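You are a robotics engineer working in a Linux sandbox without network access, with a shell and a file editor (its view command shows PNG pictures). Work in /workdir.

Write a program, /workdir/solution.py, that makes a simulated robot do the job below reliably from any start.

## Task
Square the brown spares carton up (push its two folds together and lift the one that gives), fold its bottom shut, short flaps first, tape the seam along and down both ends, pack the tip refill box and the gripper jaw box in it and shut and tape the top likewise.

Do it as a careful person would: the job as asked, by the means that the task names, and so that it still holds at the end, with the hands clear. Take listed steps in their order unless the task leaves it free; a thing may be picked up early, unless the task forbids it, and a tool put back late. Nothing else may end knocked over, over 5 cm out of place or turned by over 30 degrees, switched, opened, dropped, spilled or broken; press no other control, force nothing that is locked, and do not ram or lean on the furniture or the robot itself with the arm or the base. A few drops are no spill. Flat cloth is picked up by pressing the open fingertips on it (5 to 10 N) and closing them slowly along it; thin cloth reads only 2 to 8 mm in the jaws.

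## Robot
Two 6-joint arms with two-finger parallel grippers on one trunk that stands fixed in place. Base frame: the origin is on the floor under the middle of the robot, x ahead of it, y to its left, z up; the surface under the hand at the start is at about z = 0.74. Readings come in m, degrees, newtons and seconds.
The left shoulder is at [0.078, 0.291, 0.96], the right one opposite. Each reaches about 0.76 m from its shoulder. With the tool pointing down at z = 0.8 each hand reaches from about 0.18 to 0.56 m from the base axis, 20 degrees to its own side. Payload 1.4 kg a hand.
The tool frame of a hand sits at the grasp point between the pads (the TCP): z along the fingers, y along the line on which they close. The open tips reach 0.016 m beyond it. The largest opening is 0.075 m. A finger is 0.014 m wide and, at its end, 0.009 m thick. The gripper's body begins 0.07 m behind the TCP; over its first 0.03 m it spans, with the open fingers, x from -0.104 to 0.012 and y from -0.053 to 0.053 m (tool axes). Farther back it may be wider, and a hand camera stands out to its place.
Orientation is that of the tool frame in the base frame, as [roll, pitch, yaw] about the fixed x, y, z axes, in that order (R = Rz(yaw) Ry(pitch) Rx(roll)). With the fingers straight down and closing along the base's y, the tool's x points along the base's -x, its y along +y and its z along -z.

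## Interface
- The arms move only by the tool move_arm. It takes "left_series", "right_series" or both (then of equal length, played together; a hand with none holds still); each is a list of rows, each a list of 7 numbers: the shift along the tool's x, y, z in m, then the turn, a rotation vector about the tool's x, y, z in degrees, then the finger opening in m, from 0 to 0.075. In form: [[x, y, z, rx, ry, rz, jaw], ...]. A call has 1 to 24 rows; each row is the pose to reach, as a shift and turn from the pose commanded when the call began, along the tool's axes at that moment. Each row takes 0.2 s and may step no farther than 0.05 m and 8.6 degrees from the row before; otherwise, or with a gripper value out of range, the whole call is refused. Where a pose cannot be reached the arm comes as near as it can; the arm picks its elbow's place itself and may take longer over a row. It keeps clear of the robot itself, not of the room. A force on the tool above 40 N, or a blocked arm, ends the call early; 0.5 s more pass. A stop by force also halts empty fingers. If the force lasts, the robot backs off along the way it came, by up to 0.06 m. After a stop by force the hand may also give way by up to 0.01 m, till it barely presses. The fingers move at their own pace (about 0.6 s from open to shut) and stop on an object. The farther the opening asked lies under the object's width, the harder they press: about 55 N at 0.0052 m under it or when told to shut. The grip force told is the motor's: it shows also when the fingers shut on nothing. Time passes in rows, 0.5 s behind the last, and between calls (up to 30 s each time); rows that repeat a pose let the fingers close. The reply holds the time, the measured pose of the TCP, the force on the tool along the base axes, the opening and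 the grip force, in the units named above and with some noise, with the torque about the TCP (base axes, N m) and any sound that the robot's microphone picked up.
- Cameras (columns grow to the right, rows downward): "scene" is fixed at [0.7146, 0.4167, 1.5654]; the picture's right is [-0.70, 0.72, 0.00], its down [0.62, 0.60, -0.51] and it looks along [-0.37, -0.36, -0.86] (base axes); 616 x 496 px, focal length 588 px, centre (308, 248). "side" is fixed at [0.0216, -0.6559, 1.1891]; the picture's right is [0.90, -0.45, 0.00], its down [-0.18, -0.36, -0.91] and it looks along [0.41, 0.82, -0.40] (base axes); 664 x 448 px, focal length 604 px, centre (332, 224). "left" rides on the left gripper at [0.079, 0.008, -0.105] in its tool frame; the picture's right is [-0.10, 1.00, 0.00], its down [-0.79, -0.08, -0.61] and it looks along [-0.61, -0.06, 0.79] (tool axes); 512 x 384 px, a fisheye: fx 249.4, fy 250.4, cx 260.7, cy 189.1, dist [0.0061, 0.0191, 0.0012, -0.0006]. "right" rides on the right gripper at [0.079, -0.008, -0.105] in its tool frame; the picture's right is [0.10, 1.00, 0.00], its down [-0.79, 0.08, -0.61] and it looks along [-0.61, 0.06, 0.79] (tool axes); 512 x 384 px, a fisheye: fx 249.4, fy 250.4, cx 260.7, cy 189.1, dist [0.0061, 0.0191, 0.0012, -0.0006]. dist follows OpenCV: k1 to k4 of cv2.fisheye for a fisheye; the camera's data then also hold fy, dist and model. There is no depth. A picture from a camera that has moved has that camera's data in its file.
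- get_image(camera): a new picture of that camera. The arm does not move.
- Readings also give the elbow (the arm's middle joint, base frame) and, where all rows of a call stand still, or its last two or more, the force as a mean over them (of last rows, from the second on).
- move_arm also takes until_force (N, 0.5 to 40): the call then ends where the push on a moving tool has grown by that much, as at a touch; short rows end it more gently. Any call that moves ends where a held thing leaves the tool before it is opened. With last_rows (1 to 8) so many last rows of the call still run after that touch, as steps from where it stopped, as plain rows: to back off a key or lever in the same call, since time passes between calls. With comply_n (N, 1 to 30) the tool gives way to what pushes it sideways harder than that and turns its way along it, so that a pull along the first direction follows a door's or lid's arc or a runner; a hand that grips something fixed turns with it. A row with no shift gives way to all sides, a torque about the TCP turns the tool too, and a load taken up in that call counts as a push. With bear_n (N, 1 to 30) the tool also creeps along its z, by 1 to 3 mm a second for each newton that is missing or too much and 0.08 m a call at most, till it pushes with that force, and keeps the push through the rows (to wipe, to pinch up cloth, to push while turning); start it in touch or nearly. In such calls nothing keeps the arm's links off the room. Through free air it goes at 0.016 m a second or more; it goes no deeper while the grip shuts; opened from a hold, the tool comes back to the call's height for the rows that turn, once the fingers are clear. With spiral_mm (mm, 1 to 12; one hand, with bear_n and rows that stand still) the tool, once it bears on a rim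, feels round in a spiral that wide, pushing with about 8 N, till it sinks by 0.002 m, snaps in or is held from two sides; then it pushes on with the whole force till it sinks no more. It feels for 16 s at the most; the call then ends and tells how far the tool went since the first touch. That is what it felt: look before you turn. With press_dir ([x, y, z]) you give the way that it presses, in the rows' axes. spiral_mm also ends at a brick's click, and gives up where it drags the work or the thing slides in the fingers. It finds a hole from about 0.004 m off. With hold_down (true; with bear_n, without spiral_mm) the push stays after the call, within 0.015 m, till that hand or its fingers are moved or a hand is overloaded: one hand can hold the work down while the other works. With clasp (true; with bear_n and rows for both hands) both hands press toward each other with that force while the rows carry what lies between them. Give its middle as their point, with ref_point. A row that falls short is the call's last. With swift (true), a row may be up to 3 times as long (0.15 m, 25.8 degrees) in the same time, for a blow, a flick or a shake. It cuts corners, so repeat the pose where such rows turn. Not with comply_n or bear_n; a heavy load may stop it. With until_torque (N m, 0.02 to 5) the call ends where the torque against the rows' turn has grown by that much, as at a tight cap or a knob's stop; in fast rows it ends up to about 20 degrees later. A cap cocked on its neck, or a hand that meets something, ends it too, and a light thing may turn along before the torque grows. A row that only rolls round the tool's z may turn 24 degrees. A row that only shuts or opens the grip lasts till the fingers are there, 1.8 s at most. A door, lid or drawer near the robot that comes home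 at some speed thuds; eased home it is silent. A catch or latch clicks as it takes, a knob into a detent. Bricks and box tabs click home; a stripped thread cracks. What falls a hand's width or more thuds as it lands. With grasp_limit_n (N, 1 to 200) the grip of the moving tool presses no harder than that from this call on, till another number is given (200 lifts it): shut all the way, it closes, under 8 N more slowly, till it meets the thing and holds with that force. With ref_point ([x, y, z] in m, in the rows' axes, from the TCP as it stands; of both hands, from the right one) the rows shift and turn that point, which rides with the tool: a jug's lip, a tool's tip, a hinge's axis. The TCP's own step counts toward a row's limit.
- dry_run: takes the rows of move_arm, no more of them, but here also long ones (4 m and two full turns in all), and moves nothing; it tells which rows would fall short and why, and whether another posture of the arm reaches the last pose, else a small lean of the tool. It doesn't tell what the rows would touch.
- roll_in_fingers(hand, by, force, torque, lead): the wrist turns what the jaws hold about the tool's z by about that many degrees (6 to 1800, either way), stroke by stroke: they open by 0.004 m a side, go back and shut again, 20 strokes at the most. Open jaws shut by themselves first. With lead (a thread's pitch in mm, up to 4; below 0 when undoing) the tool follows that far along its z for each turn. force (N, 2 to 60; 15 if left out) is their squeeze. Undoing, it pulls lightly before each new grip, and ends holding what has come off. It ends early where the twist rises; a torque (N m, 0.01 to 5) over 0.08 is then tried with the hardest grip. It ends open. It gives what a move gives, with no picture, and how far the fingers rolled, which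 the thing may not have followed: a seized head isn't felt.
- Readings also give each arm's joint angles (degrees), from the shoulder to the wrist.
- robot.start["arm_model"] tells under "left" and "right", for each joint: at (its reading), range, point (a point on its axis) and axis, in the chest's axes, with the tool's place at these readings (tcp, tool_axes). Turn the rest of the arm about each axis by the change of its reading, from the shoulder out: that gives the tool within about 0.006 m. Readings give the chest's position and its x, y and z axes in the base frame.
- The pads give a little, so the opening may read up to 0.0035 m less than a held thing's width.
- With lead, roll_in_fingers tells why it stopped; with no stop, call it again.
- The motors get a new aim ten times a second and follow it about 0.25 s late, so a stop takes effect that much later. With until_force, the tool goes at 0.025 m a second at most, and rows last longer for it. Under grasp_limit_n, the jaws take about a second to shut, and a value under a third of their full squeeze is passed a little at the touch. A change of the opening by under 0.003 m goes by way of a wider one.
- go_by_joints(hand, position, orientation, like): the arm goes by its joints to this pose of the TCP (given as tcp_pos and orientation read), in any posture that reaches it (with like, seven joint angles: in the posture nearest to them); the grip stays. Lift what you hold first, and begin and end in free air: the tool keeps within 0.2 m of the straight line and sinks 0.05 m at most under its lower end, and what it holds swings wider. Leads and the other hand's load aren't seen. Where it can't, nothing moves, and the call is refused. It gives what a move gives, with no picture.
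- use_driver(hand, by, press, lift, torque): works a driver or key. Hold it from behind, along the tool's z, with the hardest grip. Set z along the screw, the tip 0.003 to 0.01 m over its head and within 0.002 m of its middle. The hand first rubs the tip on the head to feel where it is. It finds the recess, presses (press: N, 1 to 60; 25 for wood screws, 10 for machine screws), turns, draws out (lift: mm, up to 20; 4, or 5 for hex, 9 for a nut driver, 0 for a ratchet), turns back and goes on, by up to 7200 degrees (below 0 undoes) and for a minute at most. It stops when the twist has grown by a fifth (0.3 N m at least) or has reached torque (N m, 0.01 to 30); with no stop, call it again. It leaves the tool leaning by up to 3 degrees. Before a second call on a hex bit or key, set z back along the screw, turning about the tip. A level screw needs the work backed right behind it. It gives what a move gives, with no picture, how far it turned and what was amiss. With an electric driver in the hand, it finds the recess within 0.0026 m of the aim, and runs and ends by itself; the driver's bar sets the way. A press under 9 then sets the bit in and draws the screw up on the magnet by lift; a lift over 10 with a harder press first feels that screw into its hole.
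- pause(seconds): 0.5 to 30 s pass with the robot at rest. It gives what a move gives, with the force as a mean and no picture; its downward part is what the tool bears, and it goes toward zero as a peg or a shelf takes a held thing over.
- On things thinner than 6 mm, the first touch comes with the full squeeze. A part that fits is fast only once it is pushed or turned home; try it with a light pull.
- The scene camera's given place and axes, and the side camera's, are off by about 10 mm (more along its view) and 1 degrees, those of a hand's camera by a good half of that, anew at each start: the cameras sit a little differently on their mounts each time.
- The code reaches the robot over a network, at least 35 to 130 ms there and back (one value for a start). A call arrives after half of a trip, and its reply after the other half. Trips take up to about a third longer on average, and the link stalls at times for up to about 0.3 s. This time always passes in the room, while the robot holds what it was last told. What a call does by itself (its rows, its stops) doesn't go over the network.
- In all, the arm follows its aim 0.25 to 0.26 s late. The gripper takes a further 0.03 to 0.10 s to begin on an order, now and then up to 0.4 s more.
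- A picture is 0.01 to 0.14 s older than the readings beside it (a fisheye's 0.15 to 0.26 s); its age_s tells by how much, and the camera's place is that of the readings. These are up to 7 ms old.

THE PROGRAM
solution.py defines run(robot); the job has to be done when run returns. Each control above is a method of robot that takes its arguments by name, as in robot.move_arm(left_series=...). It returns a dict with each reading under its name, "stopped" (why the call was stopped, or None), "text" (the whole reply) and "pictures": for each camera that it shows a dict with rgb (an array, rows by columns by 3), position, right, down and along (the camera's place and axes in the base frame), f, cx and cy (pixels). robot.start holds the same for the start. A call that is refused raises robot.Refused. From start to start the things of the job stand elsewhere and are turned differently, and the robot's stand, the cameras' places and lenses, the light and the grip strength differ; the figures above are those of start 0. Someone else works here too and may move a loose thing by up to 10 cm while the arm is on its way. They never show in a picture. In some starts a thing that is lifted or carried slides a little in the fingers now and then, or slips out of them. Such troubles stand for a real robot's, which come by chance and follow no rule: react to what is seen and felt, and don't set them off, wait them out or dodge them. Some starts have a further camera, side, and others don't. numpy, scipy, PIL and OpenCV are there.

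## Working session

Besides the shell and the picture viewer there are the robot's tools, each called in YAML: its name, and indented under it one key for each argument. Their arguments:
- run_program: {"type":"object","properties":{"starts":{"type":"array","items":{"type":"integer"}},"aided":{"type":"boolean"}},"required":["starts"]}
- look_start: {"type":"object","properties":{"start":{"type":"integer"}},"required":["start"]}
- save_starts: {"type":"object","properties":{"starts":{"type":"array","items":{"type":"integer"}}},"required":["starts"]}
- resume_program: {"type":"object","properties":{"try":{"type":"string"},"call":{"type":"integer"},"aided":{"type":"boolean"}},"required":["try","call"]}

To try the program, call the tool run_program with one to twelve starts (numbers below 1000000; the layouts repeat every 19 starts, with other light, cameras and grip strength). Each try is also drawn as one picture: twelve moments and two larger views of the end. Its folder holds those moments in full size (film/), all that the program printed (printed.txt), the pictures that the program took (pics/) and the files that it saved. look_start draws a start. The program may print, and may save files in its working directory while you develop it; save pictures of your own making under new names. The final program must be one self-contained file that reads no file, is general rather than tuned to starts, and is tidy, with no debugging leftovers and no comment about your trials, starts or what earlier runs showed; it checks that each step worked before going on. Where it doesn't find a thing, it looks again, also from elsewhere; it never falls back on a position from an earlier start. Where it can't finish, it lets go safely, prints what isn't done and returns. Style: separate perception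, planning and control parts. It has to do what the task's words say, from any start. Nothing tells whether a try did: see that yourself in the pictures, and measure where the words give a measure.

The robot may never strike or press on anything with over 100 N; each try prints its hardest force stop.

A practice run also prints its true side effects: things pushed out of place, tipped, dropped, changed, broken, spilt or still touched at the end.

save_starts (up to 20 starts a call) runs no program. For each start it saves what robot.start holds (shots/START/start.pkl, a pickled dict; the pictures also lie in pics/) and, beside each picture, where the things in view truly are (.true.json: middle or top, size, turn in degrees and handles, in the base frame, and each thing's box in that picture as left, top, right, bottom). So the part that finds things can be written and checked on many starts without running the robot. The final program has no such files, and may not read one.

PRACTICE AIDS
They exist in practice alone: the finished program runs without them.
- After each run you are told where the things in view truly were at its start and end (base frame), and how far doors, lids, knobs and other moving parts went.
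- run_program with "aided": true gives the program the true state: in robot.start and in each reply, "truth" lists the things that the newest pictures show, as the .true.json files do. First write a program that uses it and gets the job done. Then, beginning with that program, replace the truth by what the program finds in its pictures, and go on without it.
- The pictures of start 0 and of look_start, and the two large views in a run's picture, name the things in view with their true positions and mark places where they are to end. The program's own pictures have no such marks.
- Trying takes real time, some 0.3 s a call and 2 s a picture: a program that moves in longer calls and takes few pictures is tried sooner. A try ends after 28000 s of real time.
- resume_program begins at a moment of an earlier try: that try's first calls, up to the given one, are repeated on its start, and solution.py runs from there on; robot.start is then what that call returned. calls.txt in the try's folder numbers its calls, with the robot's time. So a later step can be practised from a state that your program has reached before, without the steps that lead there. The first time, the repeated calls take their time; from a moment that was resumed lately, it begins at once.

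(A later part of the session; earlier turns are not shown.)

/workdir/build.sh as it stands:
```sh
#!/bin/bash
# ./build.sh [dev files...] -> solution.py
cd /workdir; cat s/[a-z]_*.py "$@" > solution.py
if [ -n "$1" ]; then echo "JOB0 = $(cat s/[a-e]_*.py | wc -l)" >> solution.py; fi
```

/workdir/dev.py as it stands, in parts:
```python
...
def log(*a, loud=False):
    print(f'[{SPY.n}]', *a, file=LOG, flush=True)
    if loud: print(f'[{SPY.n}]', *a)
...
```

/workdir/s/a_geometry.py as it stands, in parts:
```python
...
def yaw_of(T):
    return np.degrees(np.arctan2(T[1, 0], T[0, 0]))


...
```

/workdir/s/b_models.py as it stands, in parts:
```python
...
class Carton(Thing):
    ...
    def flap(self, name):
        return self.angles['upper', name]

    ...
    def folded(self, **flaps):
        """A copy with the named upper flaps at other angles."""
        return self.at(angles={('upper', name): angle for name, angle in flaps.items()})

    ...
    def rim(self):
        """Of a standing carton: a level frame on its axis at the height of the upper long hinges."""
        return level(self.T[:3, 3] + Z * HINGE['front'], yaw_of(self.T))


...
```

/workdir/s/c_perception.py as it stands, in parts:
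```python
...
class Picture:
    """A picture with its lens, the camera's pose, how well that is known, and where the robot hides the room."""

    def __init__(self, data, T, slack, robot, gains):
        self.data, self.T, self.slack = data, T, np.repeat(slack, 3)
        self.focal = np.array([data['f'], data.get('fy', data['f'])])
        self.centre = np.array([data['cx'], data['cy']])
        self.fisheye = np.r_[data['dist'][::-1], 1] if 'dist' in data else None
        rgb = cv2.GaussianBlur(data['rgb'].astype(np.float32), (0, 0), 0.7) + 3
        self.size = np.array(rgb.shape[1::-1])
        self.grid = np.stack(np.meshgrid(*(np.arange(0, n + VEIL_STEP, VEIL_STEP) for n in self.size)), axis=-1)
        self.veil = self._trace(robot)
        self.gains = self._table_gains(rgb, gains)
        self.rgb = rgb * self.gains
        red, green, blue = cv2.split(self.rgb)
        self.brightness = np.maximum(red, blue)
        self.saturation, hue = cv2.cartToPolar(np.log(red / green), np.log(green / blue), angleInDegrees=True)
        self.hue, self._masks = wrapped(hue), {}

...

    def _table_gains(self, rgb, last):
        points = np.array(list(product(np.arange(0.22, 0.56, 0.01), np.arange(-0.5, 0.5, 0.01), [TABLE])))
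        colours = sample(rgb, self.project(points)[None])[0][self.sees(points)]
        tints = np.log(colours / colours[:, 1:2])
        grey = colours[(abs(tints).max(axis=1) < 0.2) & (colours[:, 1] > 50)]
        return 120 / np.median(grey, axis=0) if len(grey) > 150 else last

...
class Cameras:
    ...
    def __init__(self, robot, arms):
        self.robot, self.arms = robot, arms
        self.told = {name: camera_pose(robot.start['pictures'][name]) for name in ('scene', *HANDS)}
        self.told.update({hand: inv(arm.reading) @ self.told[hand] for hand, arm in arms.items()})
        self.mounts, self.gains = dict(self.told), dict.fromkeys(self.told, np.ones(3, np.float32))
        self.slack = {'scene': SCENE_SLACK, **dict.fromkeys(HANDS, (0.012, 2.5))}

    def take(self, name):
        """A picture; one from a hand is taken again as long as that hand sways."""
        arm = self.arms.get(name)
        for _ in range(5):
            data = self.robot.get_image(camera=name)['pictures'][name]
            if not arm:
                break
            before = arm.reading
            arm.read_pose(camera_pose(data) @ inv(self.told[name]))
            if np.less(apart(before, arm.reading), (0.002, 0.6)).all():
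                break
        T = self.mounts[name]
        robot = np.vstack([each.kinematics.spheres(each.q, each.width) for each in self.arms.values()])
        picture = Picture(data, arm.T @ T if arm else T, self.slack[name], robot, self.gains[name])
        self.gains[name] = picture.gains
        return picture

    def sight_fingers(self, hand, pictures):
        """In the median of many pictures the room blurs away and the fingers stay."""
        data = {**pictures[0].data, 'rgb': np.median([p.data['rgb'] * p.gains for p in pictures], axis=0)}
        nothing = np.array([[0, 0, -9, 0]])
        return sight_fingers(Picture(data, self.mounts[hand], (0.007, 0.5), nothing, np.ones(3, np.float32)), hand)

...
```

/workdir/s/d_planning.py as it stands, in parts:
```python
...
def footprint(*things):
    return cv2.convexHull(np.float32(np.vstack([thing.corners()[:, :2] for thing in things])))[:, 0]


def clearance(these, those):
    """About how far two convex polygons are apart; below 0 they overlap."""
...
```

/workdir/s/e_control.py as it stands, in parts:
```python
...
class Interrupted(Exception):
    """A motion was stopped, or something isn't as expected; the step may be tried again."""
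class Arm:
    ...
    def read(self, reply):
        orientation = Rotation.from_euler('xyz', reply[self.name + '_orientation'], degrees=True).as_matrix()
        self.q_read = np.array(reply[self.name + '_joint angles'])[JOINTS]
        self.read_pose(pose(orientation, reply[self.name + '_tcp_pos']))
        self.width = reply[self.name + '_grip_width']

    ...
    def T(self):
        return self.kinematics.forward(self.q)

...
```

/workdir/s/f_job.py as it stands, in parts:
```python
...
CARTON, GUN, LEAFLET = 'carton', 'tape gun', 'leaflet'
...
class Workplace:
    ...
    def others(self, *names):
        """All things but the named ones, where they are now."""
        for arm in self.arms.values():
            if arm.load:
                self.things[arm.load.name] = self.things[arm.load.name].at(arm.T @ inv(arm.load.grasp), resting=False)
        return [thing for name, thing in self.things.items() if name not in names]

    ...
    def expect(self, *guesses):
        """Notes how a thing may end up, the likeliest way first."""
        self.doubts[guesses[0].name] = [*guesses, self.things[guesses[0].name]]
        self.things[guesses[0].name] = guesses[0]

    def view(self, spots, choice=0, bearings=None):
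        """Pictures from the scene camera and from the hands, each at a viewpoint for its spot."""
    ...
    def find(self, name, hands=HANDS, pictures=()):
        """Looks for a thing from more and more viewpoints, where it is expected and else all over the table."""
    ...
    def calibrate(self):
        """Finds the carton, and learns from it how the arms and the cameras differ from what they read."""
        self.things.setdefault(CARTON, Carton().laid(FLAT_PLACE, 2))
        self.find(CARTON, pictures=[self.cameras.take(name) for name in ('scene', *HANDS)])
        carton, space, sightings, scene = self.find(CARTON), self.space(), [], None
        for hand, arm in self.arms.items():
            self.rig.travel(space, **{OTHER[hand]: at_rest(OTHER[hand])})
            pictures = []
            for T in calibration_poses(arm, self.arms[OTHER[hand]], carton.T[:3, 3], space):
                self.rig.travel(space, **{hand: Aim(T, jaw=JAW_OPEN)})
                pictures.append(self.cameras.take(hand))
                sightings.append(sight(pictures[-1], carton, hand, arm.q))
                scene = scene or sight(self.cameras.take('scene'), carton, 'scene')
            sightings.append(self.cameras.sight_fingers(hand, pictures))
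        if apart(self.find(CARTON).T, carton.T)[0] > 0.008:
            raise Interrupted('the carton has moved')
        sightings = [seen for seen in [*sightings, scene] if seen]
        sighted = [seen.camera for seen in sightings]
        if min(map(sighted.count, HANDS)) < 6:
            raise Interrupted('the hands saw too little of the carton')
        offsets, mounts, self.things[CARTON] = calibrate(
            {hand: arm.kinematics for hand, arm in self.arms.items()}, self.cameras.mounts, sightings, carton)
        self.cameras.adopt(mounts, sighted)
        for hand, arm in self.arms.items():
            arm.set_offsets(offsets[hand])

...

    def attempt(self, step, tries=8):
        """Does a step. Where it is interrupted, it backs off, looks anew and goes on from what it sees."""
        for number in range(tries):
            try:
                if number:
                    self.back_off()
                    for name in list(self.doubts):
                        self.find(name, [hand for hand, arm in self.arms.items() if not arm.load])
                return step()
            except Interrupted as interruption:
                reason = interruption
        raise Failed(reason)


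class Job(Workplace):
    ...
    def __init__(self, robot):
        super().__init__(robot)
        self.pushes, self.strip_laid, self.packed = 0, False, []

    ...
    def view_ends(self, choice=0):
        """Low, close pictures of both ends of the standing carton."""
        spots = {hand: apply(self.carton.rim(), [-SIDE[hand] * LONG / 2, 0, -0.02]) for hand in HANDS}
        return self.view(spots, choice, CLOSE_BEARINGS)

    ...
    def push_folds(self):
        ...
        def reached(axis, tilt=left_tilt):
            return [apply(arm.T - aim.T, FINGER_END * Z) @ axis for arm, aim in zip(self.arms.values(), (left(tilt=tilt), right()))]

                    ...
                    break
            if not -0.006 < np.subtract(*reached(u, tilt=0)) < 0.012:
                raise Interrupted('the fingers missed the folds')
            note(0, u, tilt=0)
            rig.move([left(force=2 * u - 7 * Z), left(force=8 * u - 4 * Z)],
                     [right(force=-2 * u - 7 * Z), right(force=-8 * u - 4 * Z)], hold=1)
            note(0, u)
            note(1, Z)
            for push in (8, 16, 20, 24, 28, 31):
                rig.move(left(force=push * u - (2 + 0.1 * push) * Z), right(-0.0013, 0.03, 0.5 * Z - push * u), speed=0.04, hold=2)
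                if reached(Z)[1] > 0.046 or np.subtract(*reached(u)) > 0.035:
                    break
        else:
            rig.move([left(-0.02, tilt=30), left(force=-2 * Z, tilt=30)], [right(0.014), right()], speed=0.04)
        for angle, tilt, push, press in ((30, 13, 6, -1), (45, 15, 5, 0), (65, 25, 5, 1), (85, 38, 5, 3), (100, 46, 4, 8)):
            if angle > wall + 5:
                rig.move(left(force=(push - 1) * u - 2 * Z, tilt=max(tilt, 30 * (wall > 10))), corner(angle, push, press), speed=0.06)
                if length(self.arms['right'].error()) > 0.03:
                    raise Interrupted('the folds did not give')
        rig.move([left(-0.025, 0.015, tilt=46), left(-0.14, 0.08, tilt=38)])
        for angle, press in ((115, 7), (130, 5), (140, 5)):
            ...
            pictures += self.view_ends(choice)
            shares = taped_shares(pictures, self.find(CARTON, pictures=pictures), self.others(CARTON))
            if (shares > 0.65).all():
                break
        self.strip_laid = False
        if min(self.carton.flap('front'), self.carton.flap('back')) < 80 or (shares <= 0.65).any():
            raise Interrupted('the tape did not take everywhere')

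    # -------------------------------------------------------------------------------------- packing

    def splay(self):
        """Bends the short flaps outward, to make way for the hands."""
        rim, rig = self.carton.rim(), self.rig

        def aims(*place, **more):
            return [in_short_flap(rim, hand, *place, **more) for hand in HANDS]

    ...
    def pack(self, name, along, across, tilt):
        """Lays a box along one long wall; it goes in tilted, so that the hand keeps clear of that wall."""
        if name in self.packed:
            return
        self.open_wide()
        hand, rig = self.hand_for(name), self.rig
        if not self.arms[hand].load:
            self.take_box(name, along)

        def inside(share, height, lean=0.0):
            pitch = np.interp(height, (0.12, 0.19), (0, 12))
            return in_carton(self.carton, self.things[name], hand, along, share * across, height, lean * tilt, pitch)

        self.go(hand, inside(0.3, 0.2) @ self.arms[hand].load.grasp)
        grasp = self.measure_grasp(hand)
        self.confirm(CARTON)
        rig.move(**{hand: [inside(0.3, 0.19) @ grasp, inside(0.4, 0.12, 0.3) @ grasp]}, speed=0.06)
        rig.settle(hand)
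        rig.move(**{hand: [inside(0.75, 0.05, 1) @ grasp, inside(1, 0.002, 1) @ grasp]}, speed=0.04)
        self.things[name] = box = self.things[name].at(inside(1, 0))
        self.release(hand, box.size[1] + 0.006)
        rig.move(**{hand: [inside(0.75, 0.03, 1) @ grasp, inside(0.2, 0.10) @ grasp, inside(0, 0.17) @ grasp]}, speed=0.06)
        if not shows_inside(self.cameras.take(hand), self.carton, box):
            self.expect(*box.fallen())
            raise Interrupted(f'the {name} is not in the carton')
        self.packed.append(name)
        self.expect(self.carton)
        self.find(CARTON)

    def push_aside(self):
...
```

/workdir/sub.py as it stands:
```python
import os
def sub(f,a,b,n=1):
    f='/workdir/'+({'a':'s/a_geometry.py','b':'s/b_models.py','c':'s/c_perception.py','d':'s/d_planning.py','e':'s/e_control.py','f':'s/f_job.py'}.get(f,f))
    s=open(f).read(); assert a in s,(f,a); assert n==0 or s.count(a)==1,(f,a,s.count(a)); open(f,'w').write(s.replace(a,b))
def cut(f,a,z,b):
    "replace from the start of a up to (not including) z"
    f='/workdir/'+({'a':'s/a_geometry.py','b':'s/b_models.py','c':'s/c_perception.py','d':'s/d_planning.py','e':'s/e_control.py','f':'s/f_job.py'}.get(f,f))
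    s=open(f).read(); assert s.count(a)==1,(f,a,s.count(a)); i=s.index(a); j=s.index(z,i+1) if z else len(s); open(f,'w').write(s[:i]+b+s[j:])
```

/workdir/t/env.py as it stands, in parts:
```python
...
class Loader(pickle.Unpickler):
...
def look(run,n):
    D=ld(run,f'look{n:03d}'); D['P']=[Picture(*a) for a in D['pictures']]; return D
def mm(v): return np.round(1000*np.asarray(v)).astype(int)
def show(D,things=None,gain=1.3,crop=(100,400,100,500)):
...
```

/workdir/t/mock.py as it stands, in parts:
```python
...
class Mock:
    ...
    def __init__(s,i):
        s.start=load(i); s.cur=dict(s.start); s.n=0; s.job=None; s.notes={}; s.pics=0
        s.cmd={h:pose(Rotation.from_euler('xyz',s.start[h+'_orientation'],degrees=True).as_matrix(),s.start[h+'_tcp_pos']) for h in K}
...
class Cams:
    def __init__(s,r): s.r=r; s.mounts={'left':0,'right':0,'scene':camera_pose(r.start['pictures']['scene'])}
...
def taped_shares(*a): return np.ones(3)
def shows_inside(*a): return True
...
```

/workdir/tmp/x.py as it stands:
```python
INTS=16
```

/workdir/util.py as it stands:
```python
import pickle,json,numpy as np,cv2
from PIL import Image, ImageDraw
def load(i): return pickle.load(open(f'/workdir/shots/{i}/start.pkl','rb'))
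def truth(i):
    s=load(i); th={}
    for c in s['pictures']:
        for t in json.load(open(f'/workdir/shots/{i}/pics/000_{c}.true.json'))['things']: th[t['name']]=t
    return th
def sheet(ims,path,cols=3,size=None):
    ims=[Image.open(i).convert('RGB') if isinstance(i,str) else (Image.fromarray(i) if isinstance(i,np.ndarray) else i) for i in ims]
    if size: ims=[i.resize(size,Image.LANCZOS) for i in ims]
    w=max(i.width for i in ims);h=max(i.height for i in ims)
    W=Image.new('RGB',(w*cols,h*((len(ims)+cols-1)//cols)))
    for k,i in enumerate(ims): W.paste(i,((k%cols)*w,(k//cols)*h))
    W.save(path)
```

```bash
cd /workdir; export OMP_NUM_THREADS=1; cat t/unroll.py; python3 t/unroll.py 066_start3
```

```text
exec(open('/workdir/t/env.py').read())
def unroll(D):
  C=D['thing']; r=fit(D['P'],[C],[ON_TABLE],D['others']); C=r.things[0]; rim=C.rim()
  s=np.arange(-0.2,0.2,0.0005); a=np.arange(-0.05,0.05,0.0005); S,A=np.meshgrid(s,a); sh=A*cos(C.angles['wall'])
  W=apply(rim,np.stack([np.clip(S,-0.109,0.109)+sh,A,BOARD-np.maximum(abs(S)-0.109,0)],-1).reshape(-1,3))
  N=np.where((abs(S)>0.109).reshape(-1,1),np.sign(S).reshape(-1,1)*rim[:3,0],Z); best=np.zeros(S.shape); out=np.zeros((*S.shape,3))
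  for p,T in zip(D['P'],r.cameras):
    p.T=T; q=(in_view(p,W,C.solids())*(unit(p.T[:3,3]-W)*N).sum(1)).reshape(S.shape); q=q.mean(0,keepdims=True)*(q>0)
    im=sample(p.rgb,p.project(W).reshape(*S.shape,2))*1.2; out=np.where((q>best)[...,None],im,out); best=np.maximum(best,q)
  return np.clip(out,0,255).astype(np.uint8)
ims=[]
for a in sys.argv[1:]:
  for d in sorted(glob.glob(f'/workdir/runs/{a}*')):
    L=open(d+'/log.txt').read().split('\n')
    for i,l in enumerate(L):
      if re.match(r'\[\d+\] tape \[',l) and not(i+1<len(L) and any(re.match(r'\[\d+\] tape \[',x) for x in L[i+1:i+5])):
        n=int(re.search(r' L(\d+) ',L[i-1]).group(1)); im=cv2.resize(unroll(look(d.split('/')[-1],n)),(520,130),interpolation=cv2.INTER_AREA); cv2.putText(im,d.split('/')[-1]+f' L{n}',(3,12),0,0.45,(0,255,255),1); ims.append(im)
while len(ims)%3 and len(ims)>3: ims.append(ims[0]*0)
Image.fromarray(np.vstack([np.hstack(ims[i:i+3]) for i in range(0,len(ims),3)])).save('/workdir/tmp/a.png')
```

View /workdir/tmp/a.png

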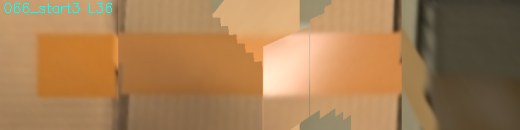

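```bash
cd /workdir; export OMP_NUM_THREADS=1; cat > /tmp/a.py <<'E'
exec(open('t/env.py').read())
D=look('066_start3',36); r=show(D)
print([mm(p.T[:3,3]) for p in D['P']], mm(D['thing'].T[:3,3]), yaw_of(D['thing'].T))
E
python3 /tmp/a.py
```

```text
[array([ -36, -438, 1574]), array([ 337,  254, 1021]), array([ 495, -277, 1069]), array([ -36, -438, 1574]), array([ 307,  250, 1024]), array([ 496, -314, 1028])] [434 -34 862] -30.306387193896338
```

View /workdir/tmp/a.png

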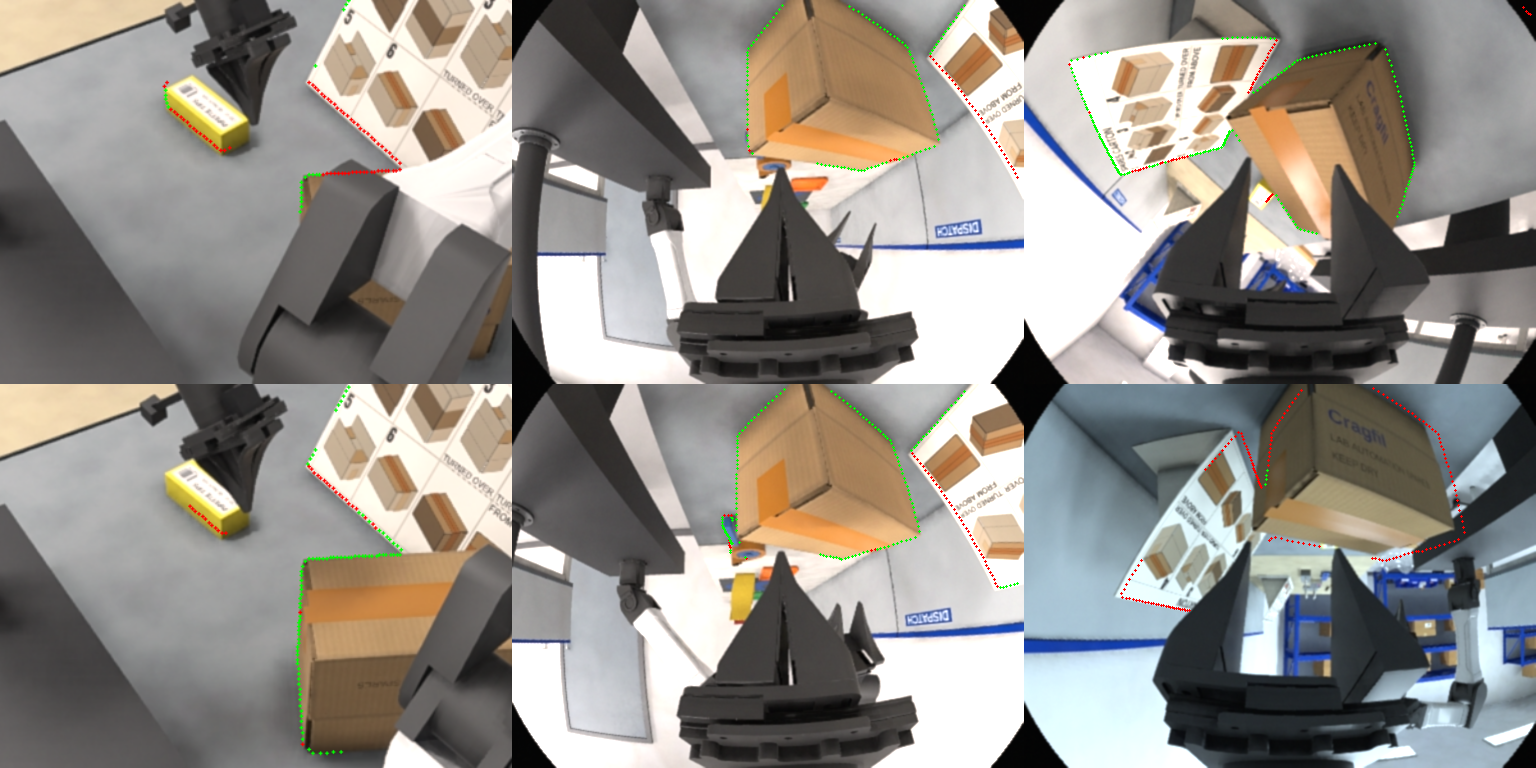

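```bash
cd /workdir; export OMP_NUM_THREADS=1; cat > /tmp/a.py <<'E'
exec(open('t/env.py').read())
np.set_printoptions(precision=2)
for run in ('066_start3','066_start14','066_start16'):
    G={}; seen=set()
    for f in sorted(glob.glob(f'runs/{run}/look*.pkl')):
        D=Loader(open(f,'rb')).load()
        for a in D['pictures']:
            key=a[0]['rgb'][::50,::50].tobytes()
            if key in seen or 'mount' in D: continue
            seen.add(key); p=Picture(*a); 
            name='scene' if 'dist' not in a[0] else str(round(a[0]['f'],1))
            G.setdefault(name,[]).append((int(f[-7:-4]),*np.log(p.gains/p.gains[1])[[0,2]],p.gains[1]))
    for k,v in G.items():
        v=np.array(v); med=np.median(v,0); print(run,k,len(v),'med',med[1:],'sd',v.std(0)[1:],'g range',v[:,3].min().round(2),v[:,3].max().round(2),'outliers',[(int(r[0]),*(r[1:3]-med[1:3]).round(2).tolist()) for r in v if abs(r[1:3]-med[1:3]).max()>0.05])
E
python3 /tmp/a.py
```

```text
066_start3 scene 57 med [ 0.04 -0.01  0.83] sd [0.   0.   0.05] g range 0.79 1.02 outliers []
066_start3 249.4 110 med [ 0.05 -0.02  1.09] sd [0.05 0.04 0.17] g range 0.78 1.61 outliers [(1, 0.06, -0.05), (4, 0.06, -0.05), (4, 0.06, -0.06), (8, 0.06, -0.05), (11, 0.06, -0.04), (12, -0.06, 0.02), (12, 0.06, -0.04), (13, 0.06, -0.04), (14, 0.06, -0.05), (16, 0.05, -0.02), (19, -0.05, 0.02), (20, 0.07, -0.05), (21, 0.06, -0.04), (22, 0.06, -0.04), (23, 0.05, -0.04), (24, 0.06, -0.05), (27, 0.06, -0.05), (29, 0.06, -0.05), (30, 0.05, -0.06), (32, 0.05, -0.06), (33, 0.05, -0.06), (34, 0.06, -0.06), (35, 0.06, -0.05), (36, -0.11, 0.05), (39, 0.07, -0.06), (41, 0.07, -0.05), (43, 0.06, -0.06), (45, 0.06, -0.05), (47, 0.06, -0.05), (49, -0.08, 0.06), (49, 0.06, -0.05), (50, -0.05, 0.03), (51, 0.06, -0.05), (53, 0.06, -0.05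), (57, -0.05, 0.03), (57, 0.05, -0.04), (58, 0.05, -0.04), (59, -0.05, 0.03), (59, 0.06, -0.05), (62, 0.05, -0.04)]
066_start14 scene 56 med [ 0.04 -0.01  0.92] sd [0.   0.   0.05] g range 0.87 1.08 outliers []
066_start14 249.4 108 med [ 0.04 -0.01  1.07] sd [0.01 0.01 0.13] g range 0.75 1.39 outliers []
066_start16 scene 54 med [-0.05  0.06  1.11] sd [0.   0.   0.03] g range 1.05 1.19 outliers []
066_start16 249.4 103 med [-0.04  0.06  1.05] sd [0.01 0.01 0.13] g range 0.71 1.33 outliers []
```

```bash
cd /workdir; export OMP_NUM_THREADS=1; python3 - <<'E'
from sub import *
sub('c','def __init__(self, data, T, slack, robot, gains):','def __init__(self, data, T, slack, robot, earlier_gains=()):')
sub('c','''        self.gains = self._table_gains(rgb, gains)
''','''        self.all_gains = [*earlier_gains, *self._table_gains(rgb)]
        gains = np.float32(self.all_gains or [(1, 1, 1)])
        self.gains = np.median(gains / gains[:, 1:2], axis=0) * gains[-1, 1]    # a camera's cast stays, its exposure changes
''')
sub('c','''    def _table_gains(self, rgb, last):
''','''    def _table_gains(self, rgb):
''')
sub('c','return 120 / np.median(grey, axis=0) if len(grey) > 150 else last','return [120 / np.median(grey, axis=0)] if len(grey) > 150 else []')
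sub('c','dict.fromkeys(self.told, np.ones(3, np.float32))','dict.fromkeys(self.told, ())')
sub('c','self.gains[name] = picture.gains','self.gains[name] = picture.all_gains')
sub('c','(0.007, 0.5), nothing, np.ones(3, np.float32))','(0.007, 0.5), nothing)')
sub('f','for push in (8, 16, 20, 24, 28, 31):','for push in (8, 16, 20, 24, 26, 29, 32)[:4 + self.pushes]:')
sub('f','''                if reached(Z)[1] > 0.046 or np.subtract(*reached(u)) > 0.035:
                    break
''','''                if np.subtract(*reached(u)) > 0.05:
                    raise Interrupted('a finger slipped off its fold')
                if reached(Z)[1] > 0.046:
                    break
''')
sub('f','''                        self.find(name, [hand for hand, arm in self.arms.items() if not arm.load])
''','''                        self.look_after(name, [hand for hand, arm in self.arms.items() if not arm.load])
''')
sub('f','''    def attempt(self''','''    def look_after(self, name, hands):
        """Finds out what became of a thing that was being handled."""
        self.find(name, hands)

    def attempt(self''')
sub('f','''        self.packed.append(name)
        self.expect(self.carton)
        self.find(CARTON)
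''','''        self.note_packed(name)
        self.find(CARTON)

    def note_packed(self, name):
        self.packed.append(self.things.pop(name).name)
        self.doubts.pop(name, None)
        self.expect(self.carton)

    def look_after(self, name, hands):
        """A box that left the fingers over the carton may have landed in it."""
        thing, carton = self.things[name], self.carton
        if isinstance(thing, Box) and carton.T[2, 2] > 0.5 and clearance(footprint(thing), footprint(carton)) < 0.02:
            if any(shows_inside(picture, carton, thing) for picture in self.view(dict.fromkeys(hands, carton.rim()[:3, 3]))):
                return self.note_packed(name)
        self.find(name, hands)
''')
sub('f','self.pushes, self.strip_laid, self.packed = 0, False, []','self.pushes, self.strip_laid, self.poor_strips, self.packed = 0, False, 0, []')
cut('f','''        pictures = []
        self.expect(self.carton.folded(front=90''','''    # -------------------------------------------------------------------------------------- packing''','''        pictures, least = [], 0.4 if self.poor_strips else 0.65
        self.expect(self.carton.folded(front=90, back=90), self.carton.folded(front=51, back=51))
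        for choice in range(3):
            pictures += self.view_ends(choice)
            shares = taped_shares(pictures, self.find(CARTON, pictures=pictures), self.others(CARTON))
            if (shares > least).all():
                break
        self.strip_laid = False
        self.poor_strips += 1
        if min(self.carton.flap('front'), self.carton.flap('back')) < 80 or (shares <= least).any():
            raise Interrupted('the tape did not take everywhere')
        self.poor_strips = 0

''')
E
sed -i 's/D\[.P.\]=\[Picture(\*a) for a in D\[.pictures.\]\]/D["P"]=[Picture(*a[:4],list(np.reshape(a[4],(-1,3))) if len(a)>4 else ()) for a in D["pictures"]]/' t/env.py; grep -n "def look" -A2 t/env.py; timeout 500 python3 t/mock.py 5 2>&1 | tail -30; cat > /tmp/mon.sh <<'E'
while true; do echo "$(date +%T) $(free -m | awk '/Mem/{print $3,$7}') $(ps -eo rss,pcpu,comm --sort=-rss | awk 'NR>1&&NR<15{printf "%d/%s ", $1/1024,$2}')"; sleep 60; done >> /tmp/mon.log
E
setsid nohup bash /tmp/mon.sh >/dev/null 2>&1 &
```

```text
35:def look(run,n):
36-    D=ld(run,f'look{n:03d}'); D["P"]=[Picture(*a[:4],list(np.reshape(a[4],(-1,3))) if len(a)>4 else ()) for a in D["pictures"]]; return D
37-def mm(v): return np.round(1000*np.asarray(v)).astype(int)
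== 5  shift tip refill box 0,80,-30; shift gripper jaw box 0,-20,60;The carton is packed, shut and taped.
   calls 474 pics 179 t 988 cpu 75 gun 0,0,0 place [0.42, -0.035]
   drag:311<square_up:297 left near stand 5
   approach:272<true_up:466 route lack right -21
   fold_short_flaps:516<fold_flaps:491 arms 10
   bend_front_flap:533<fold_flaps:498 arms 9
   approach:272<splay:646 route lack right -35
   approach:272<splay:646 arms 6
   approach:273<splay:646 arms 5
   splay:648<open_wide:658 arms 1
   view:58<find:68 route lack left -11
```

```bash
cd /workdir; ./build.sh dev.py tmp/x.py; rm -rf runs/06[0-4]*/pics runs/0[0-5]*
```

```text
(no output)
```

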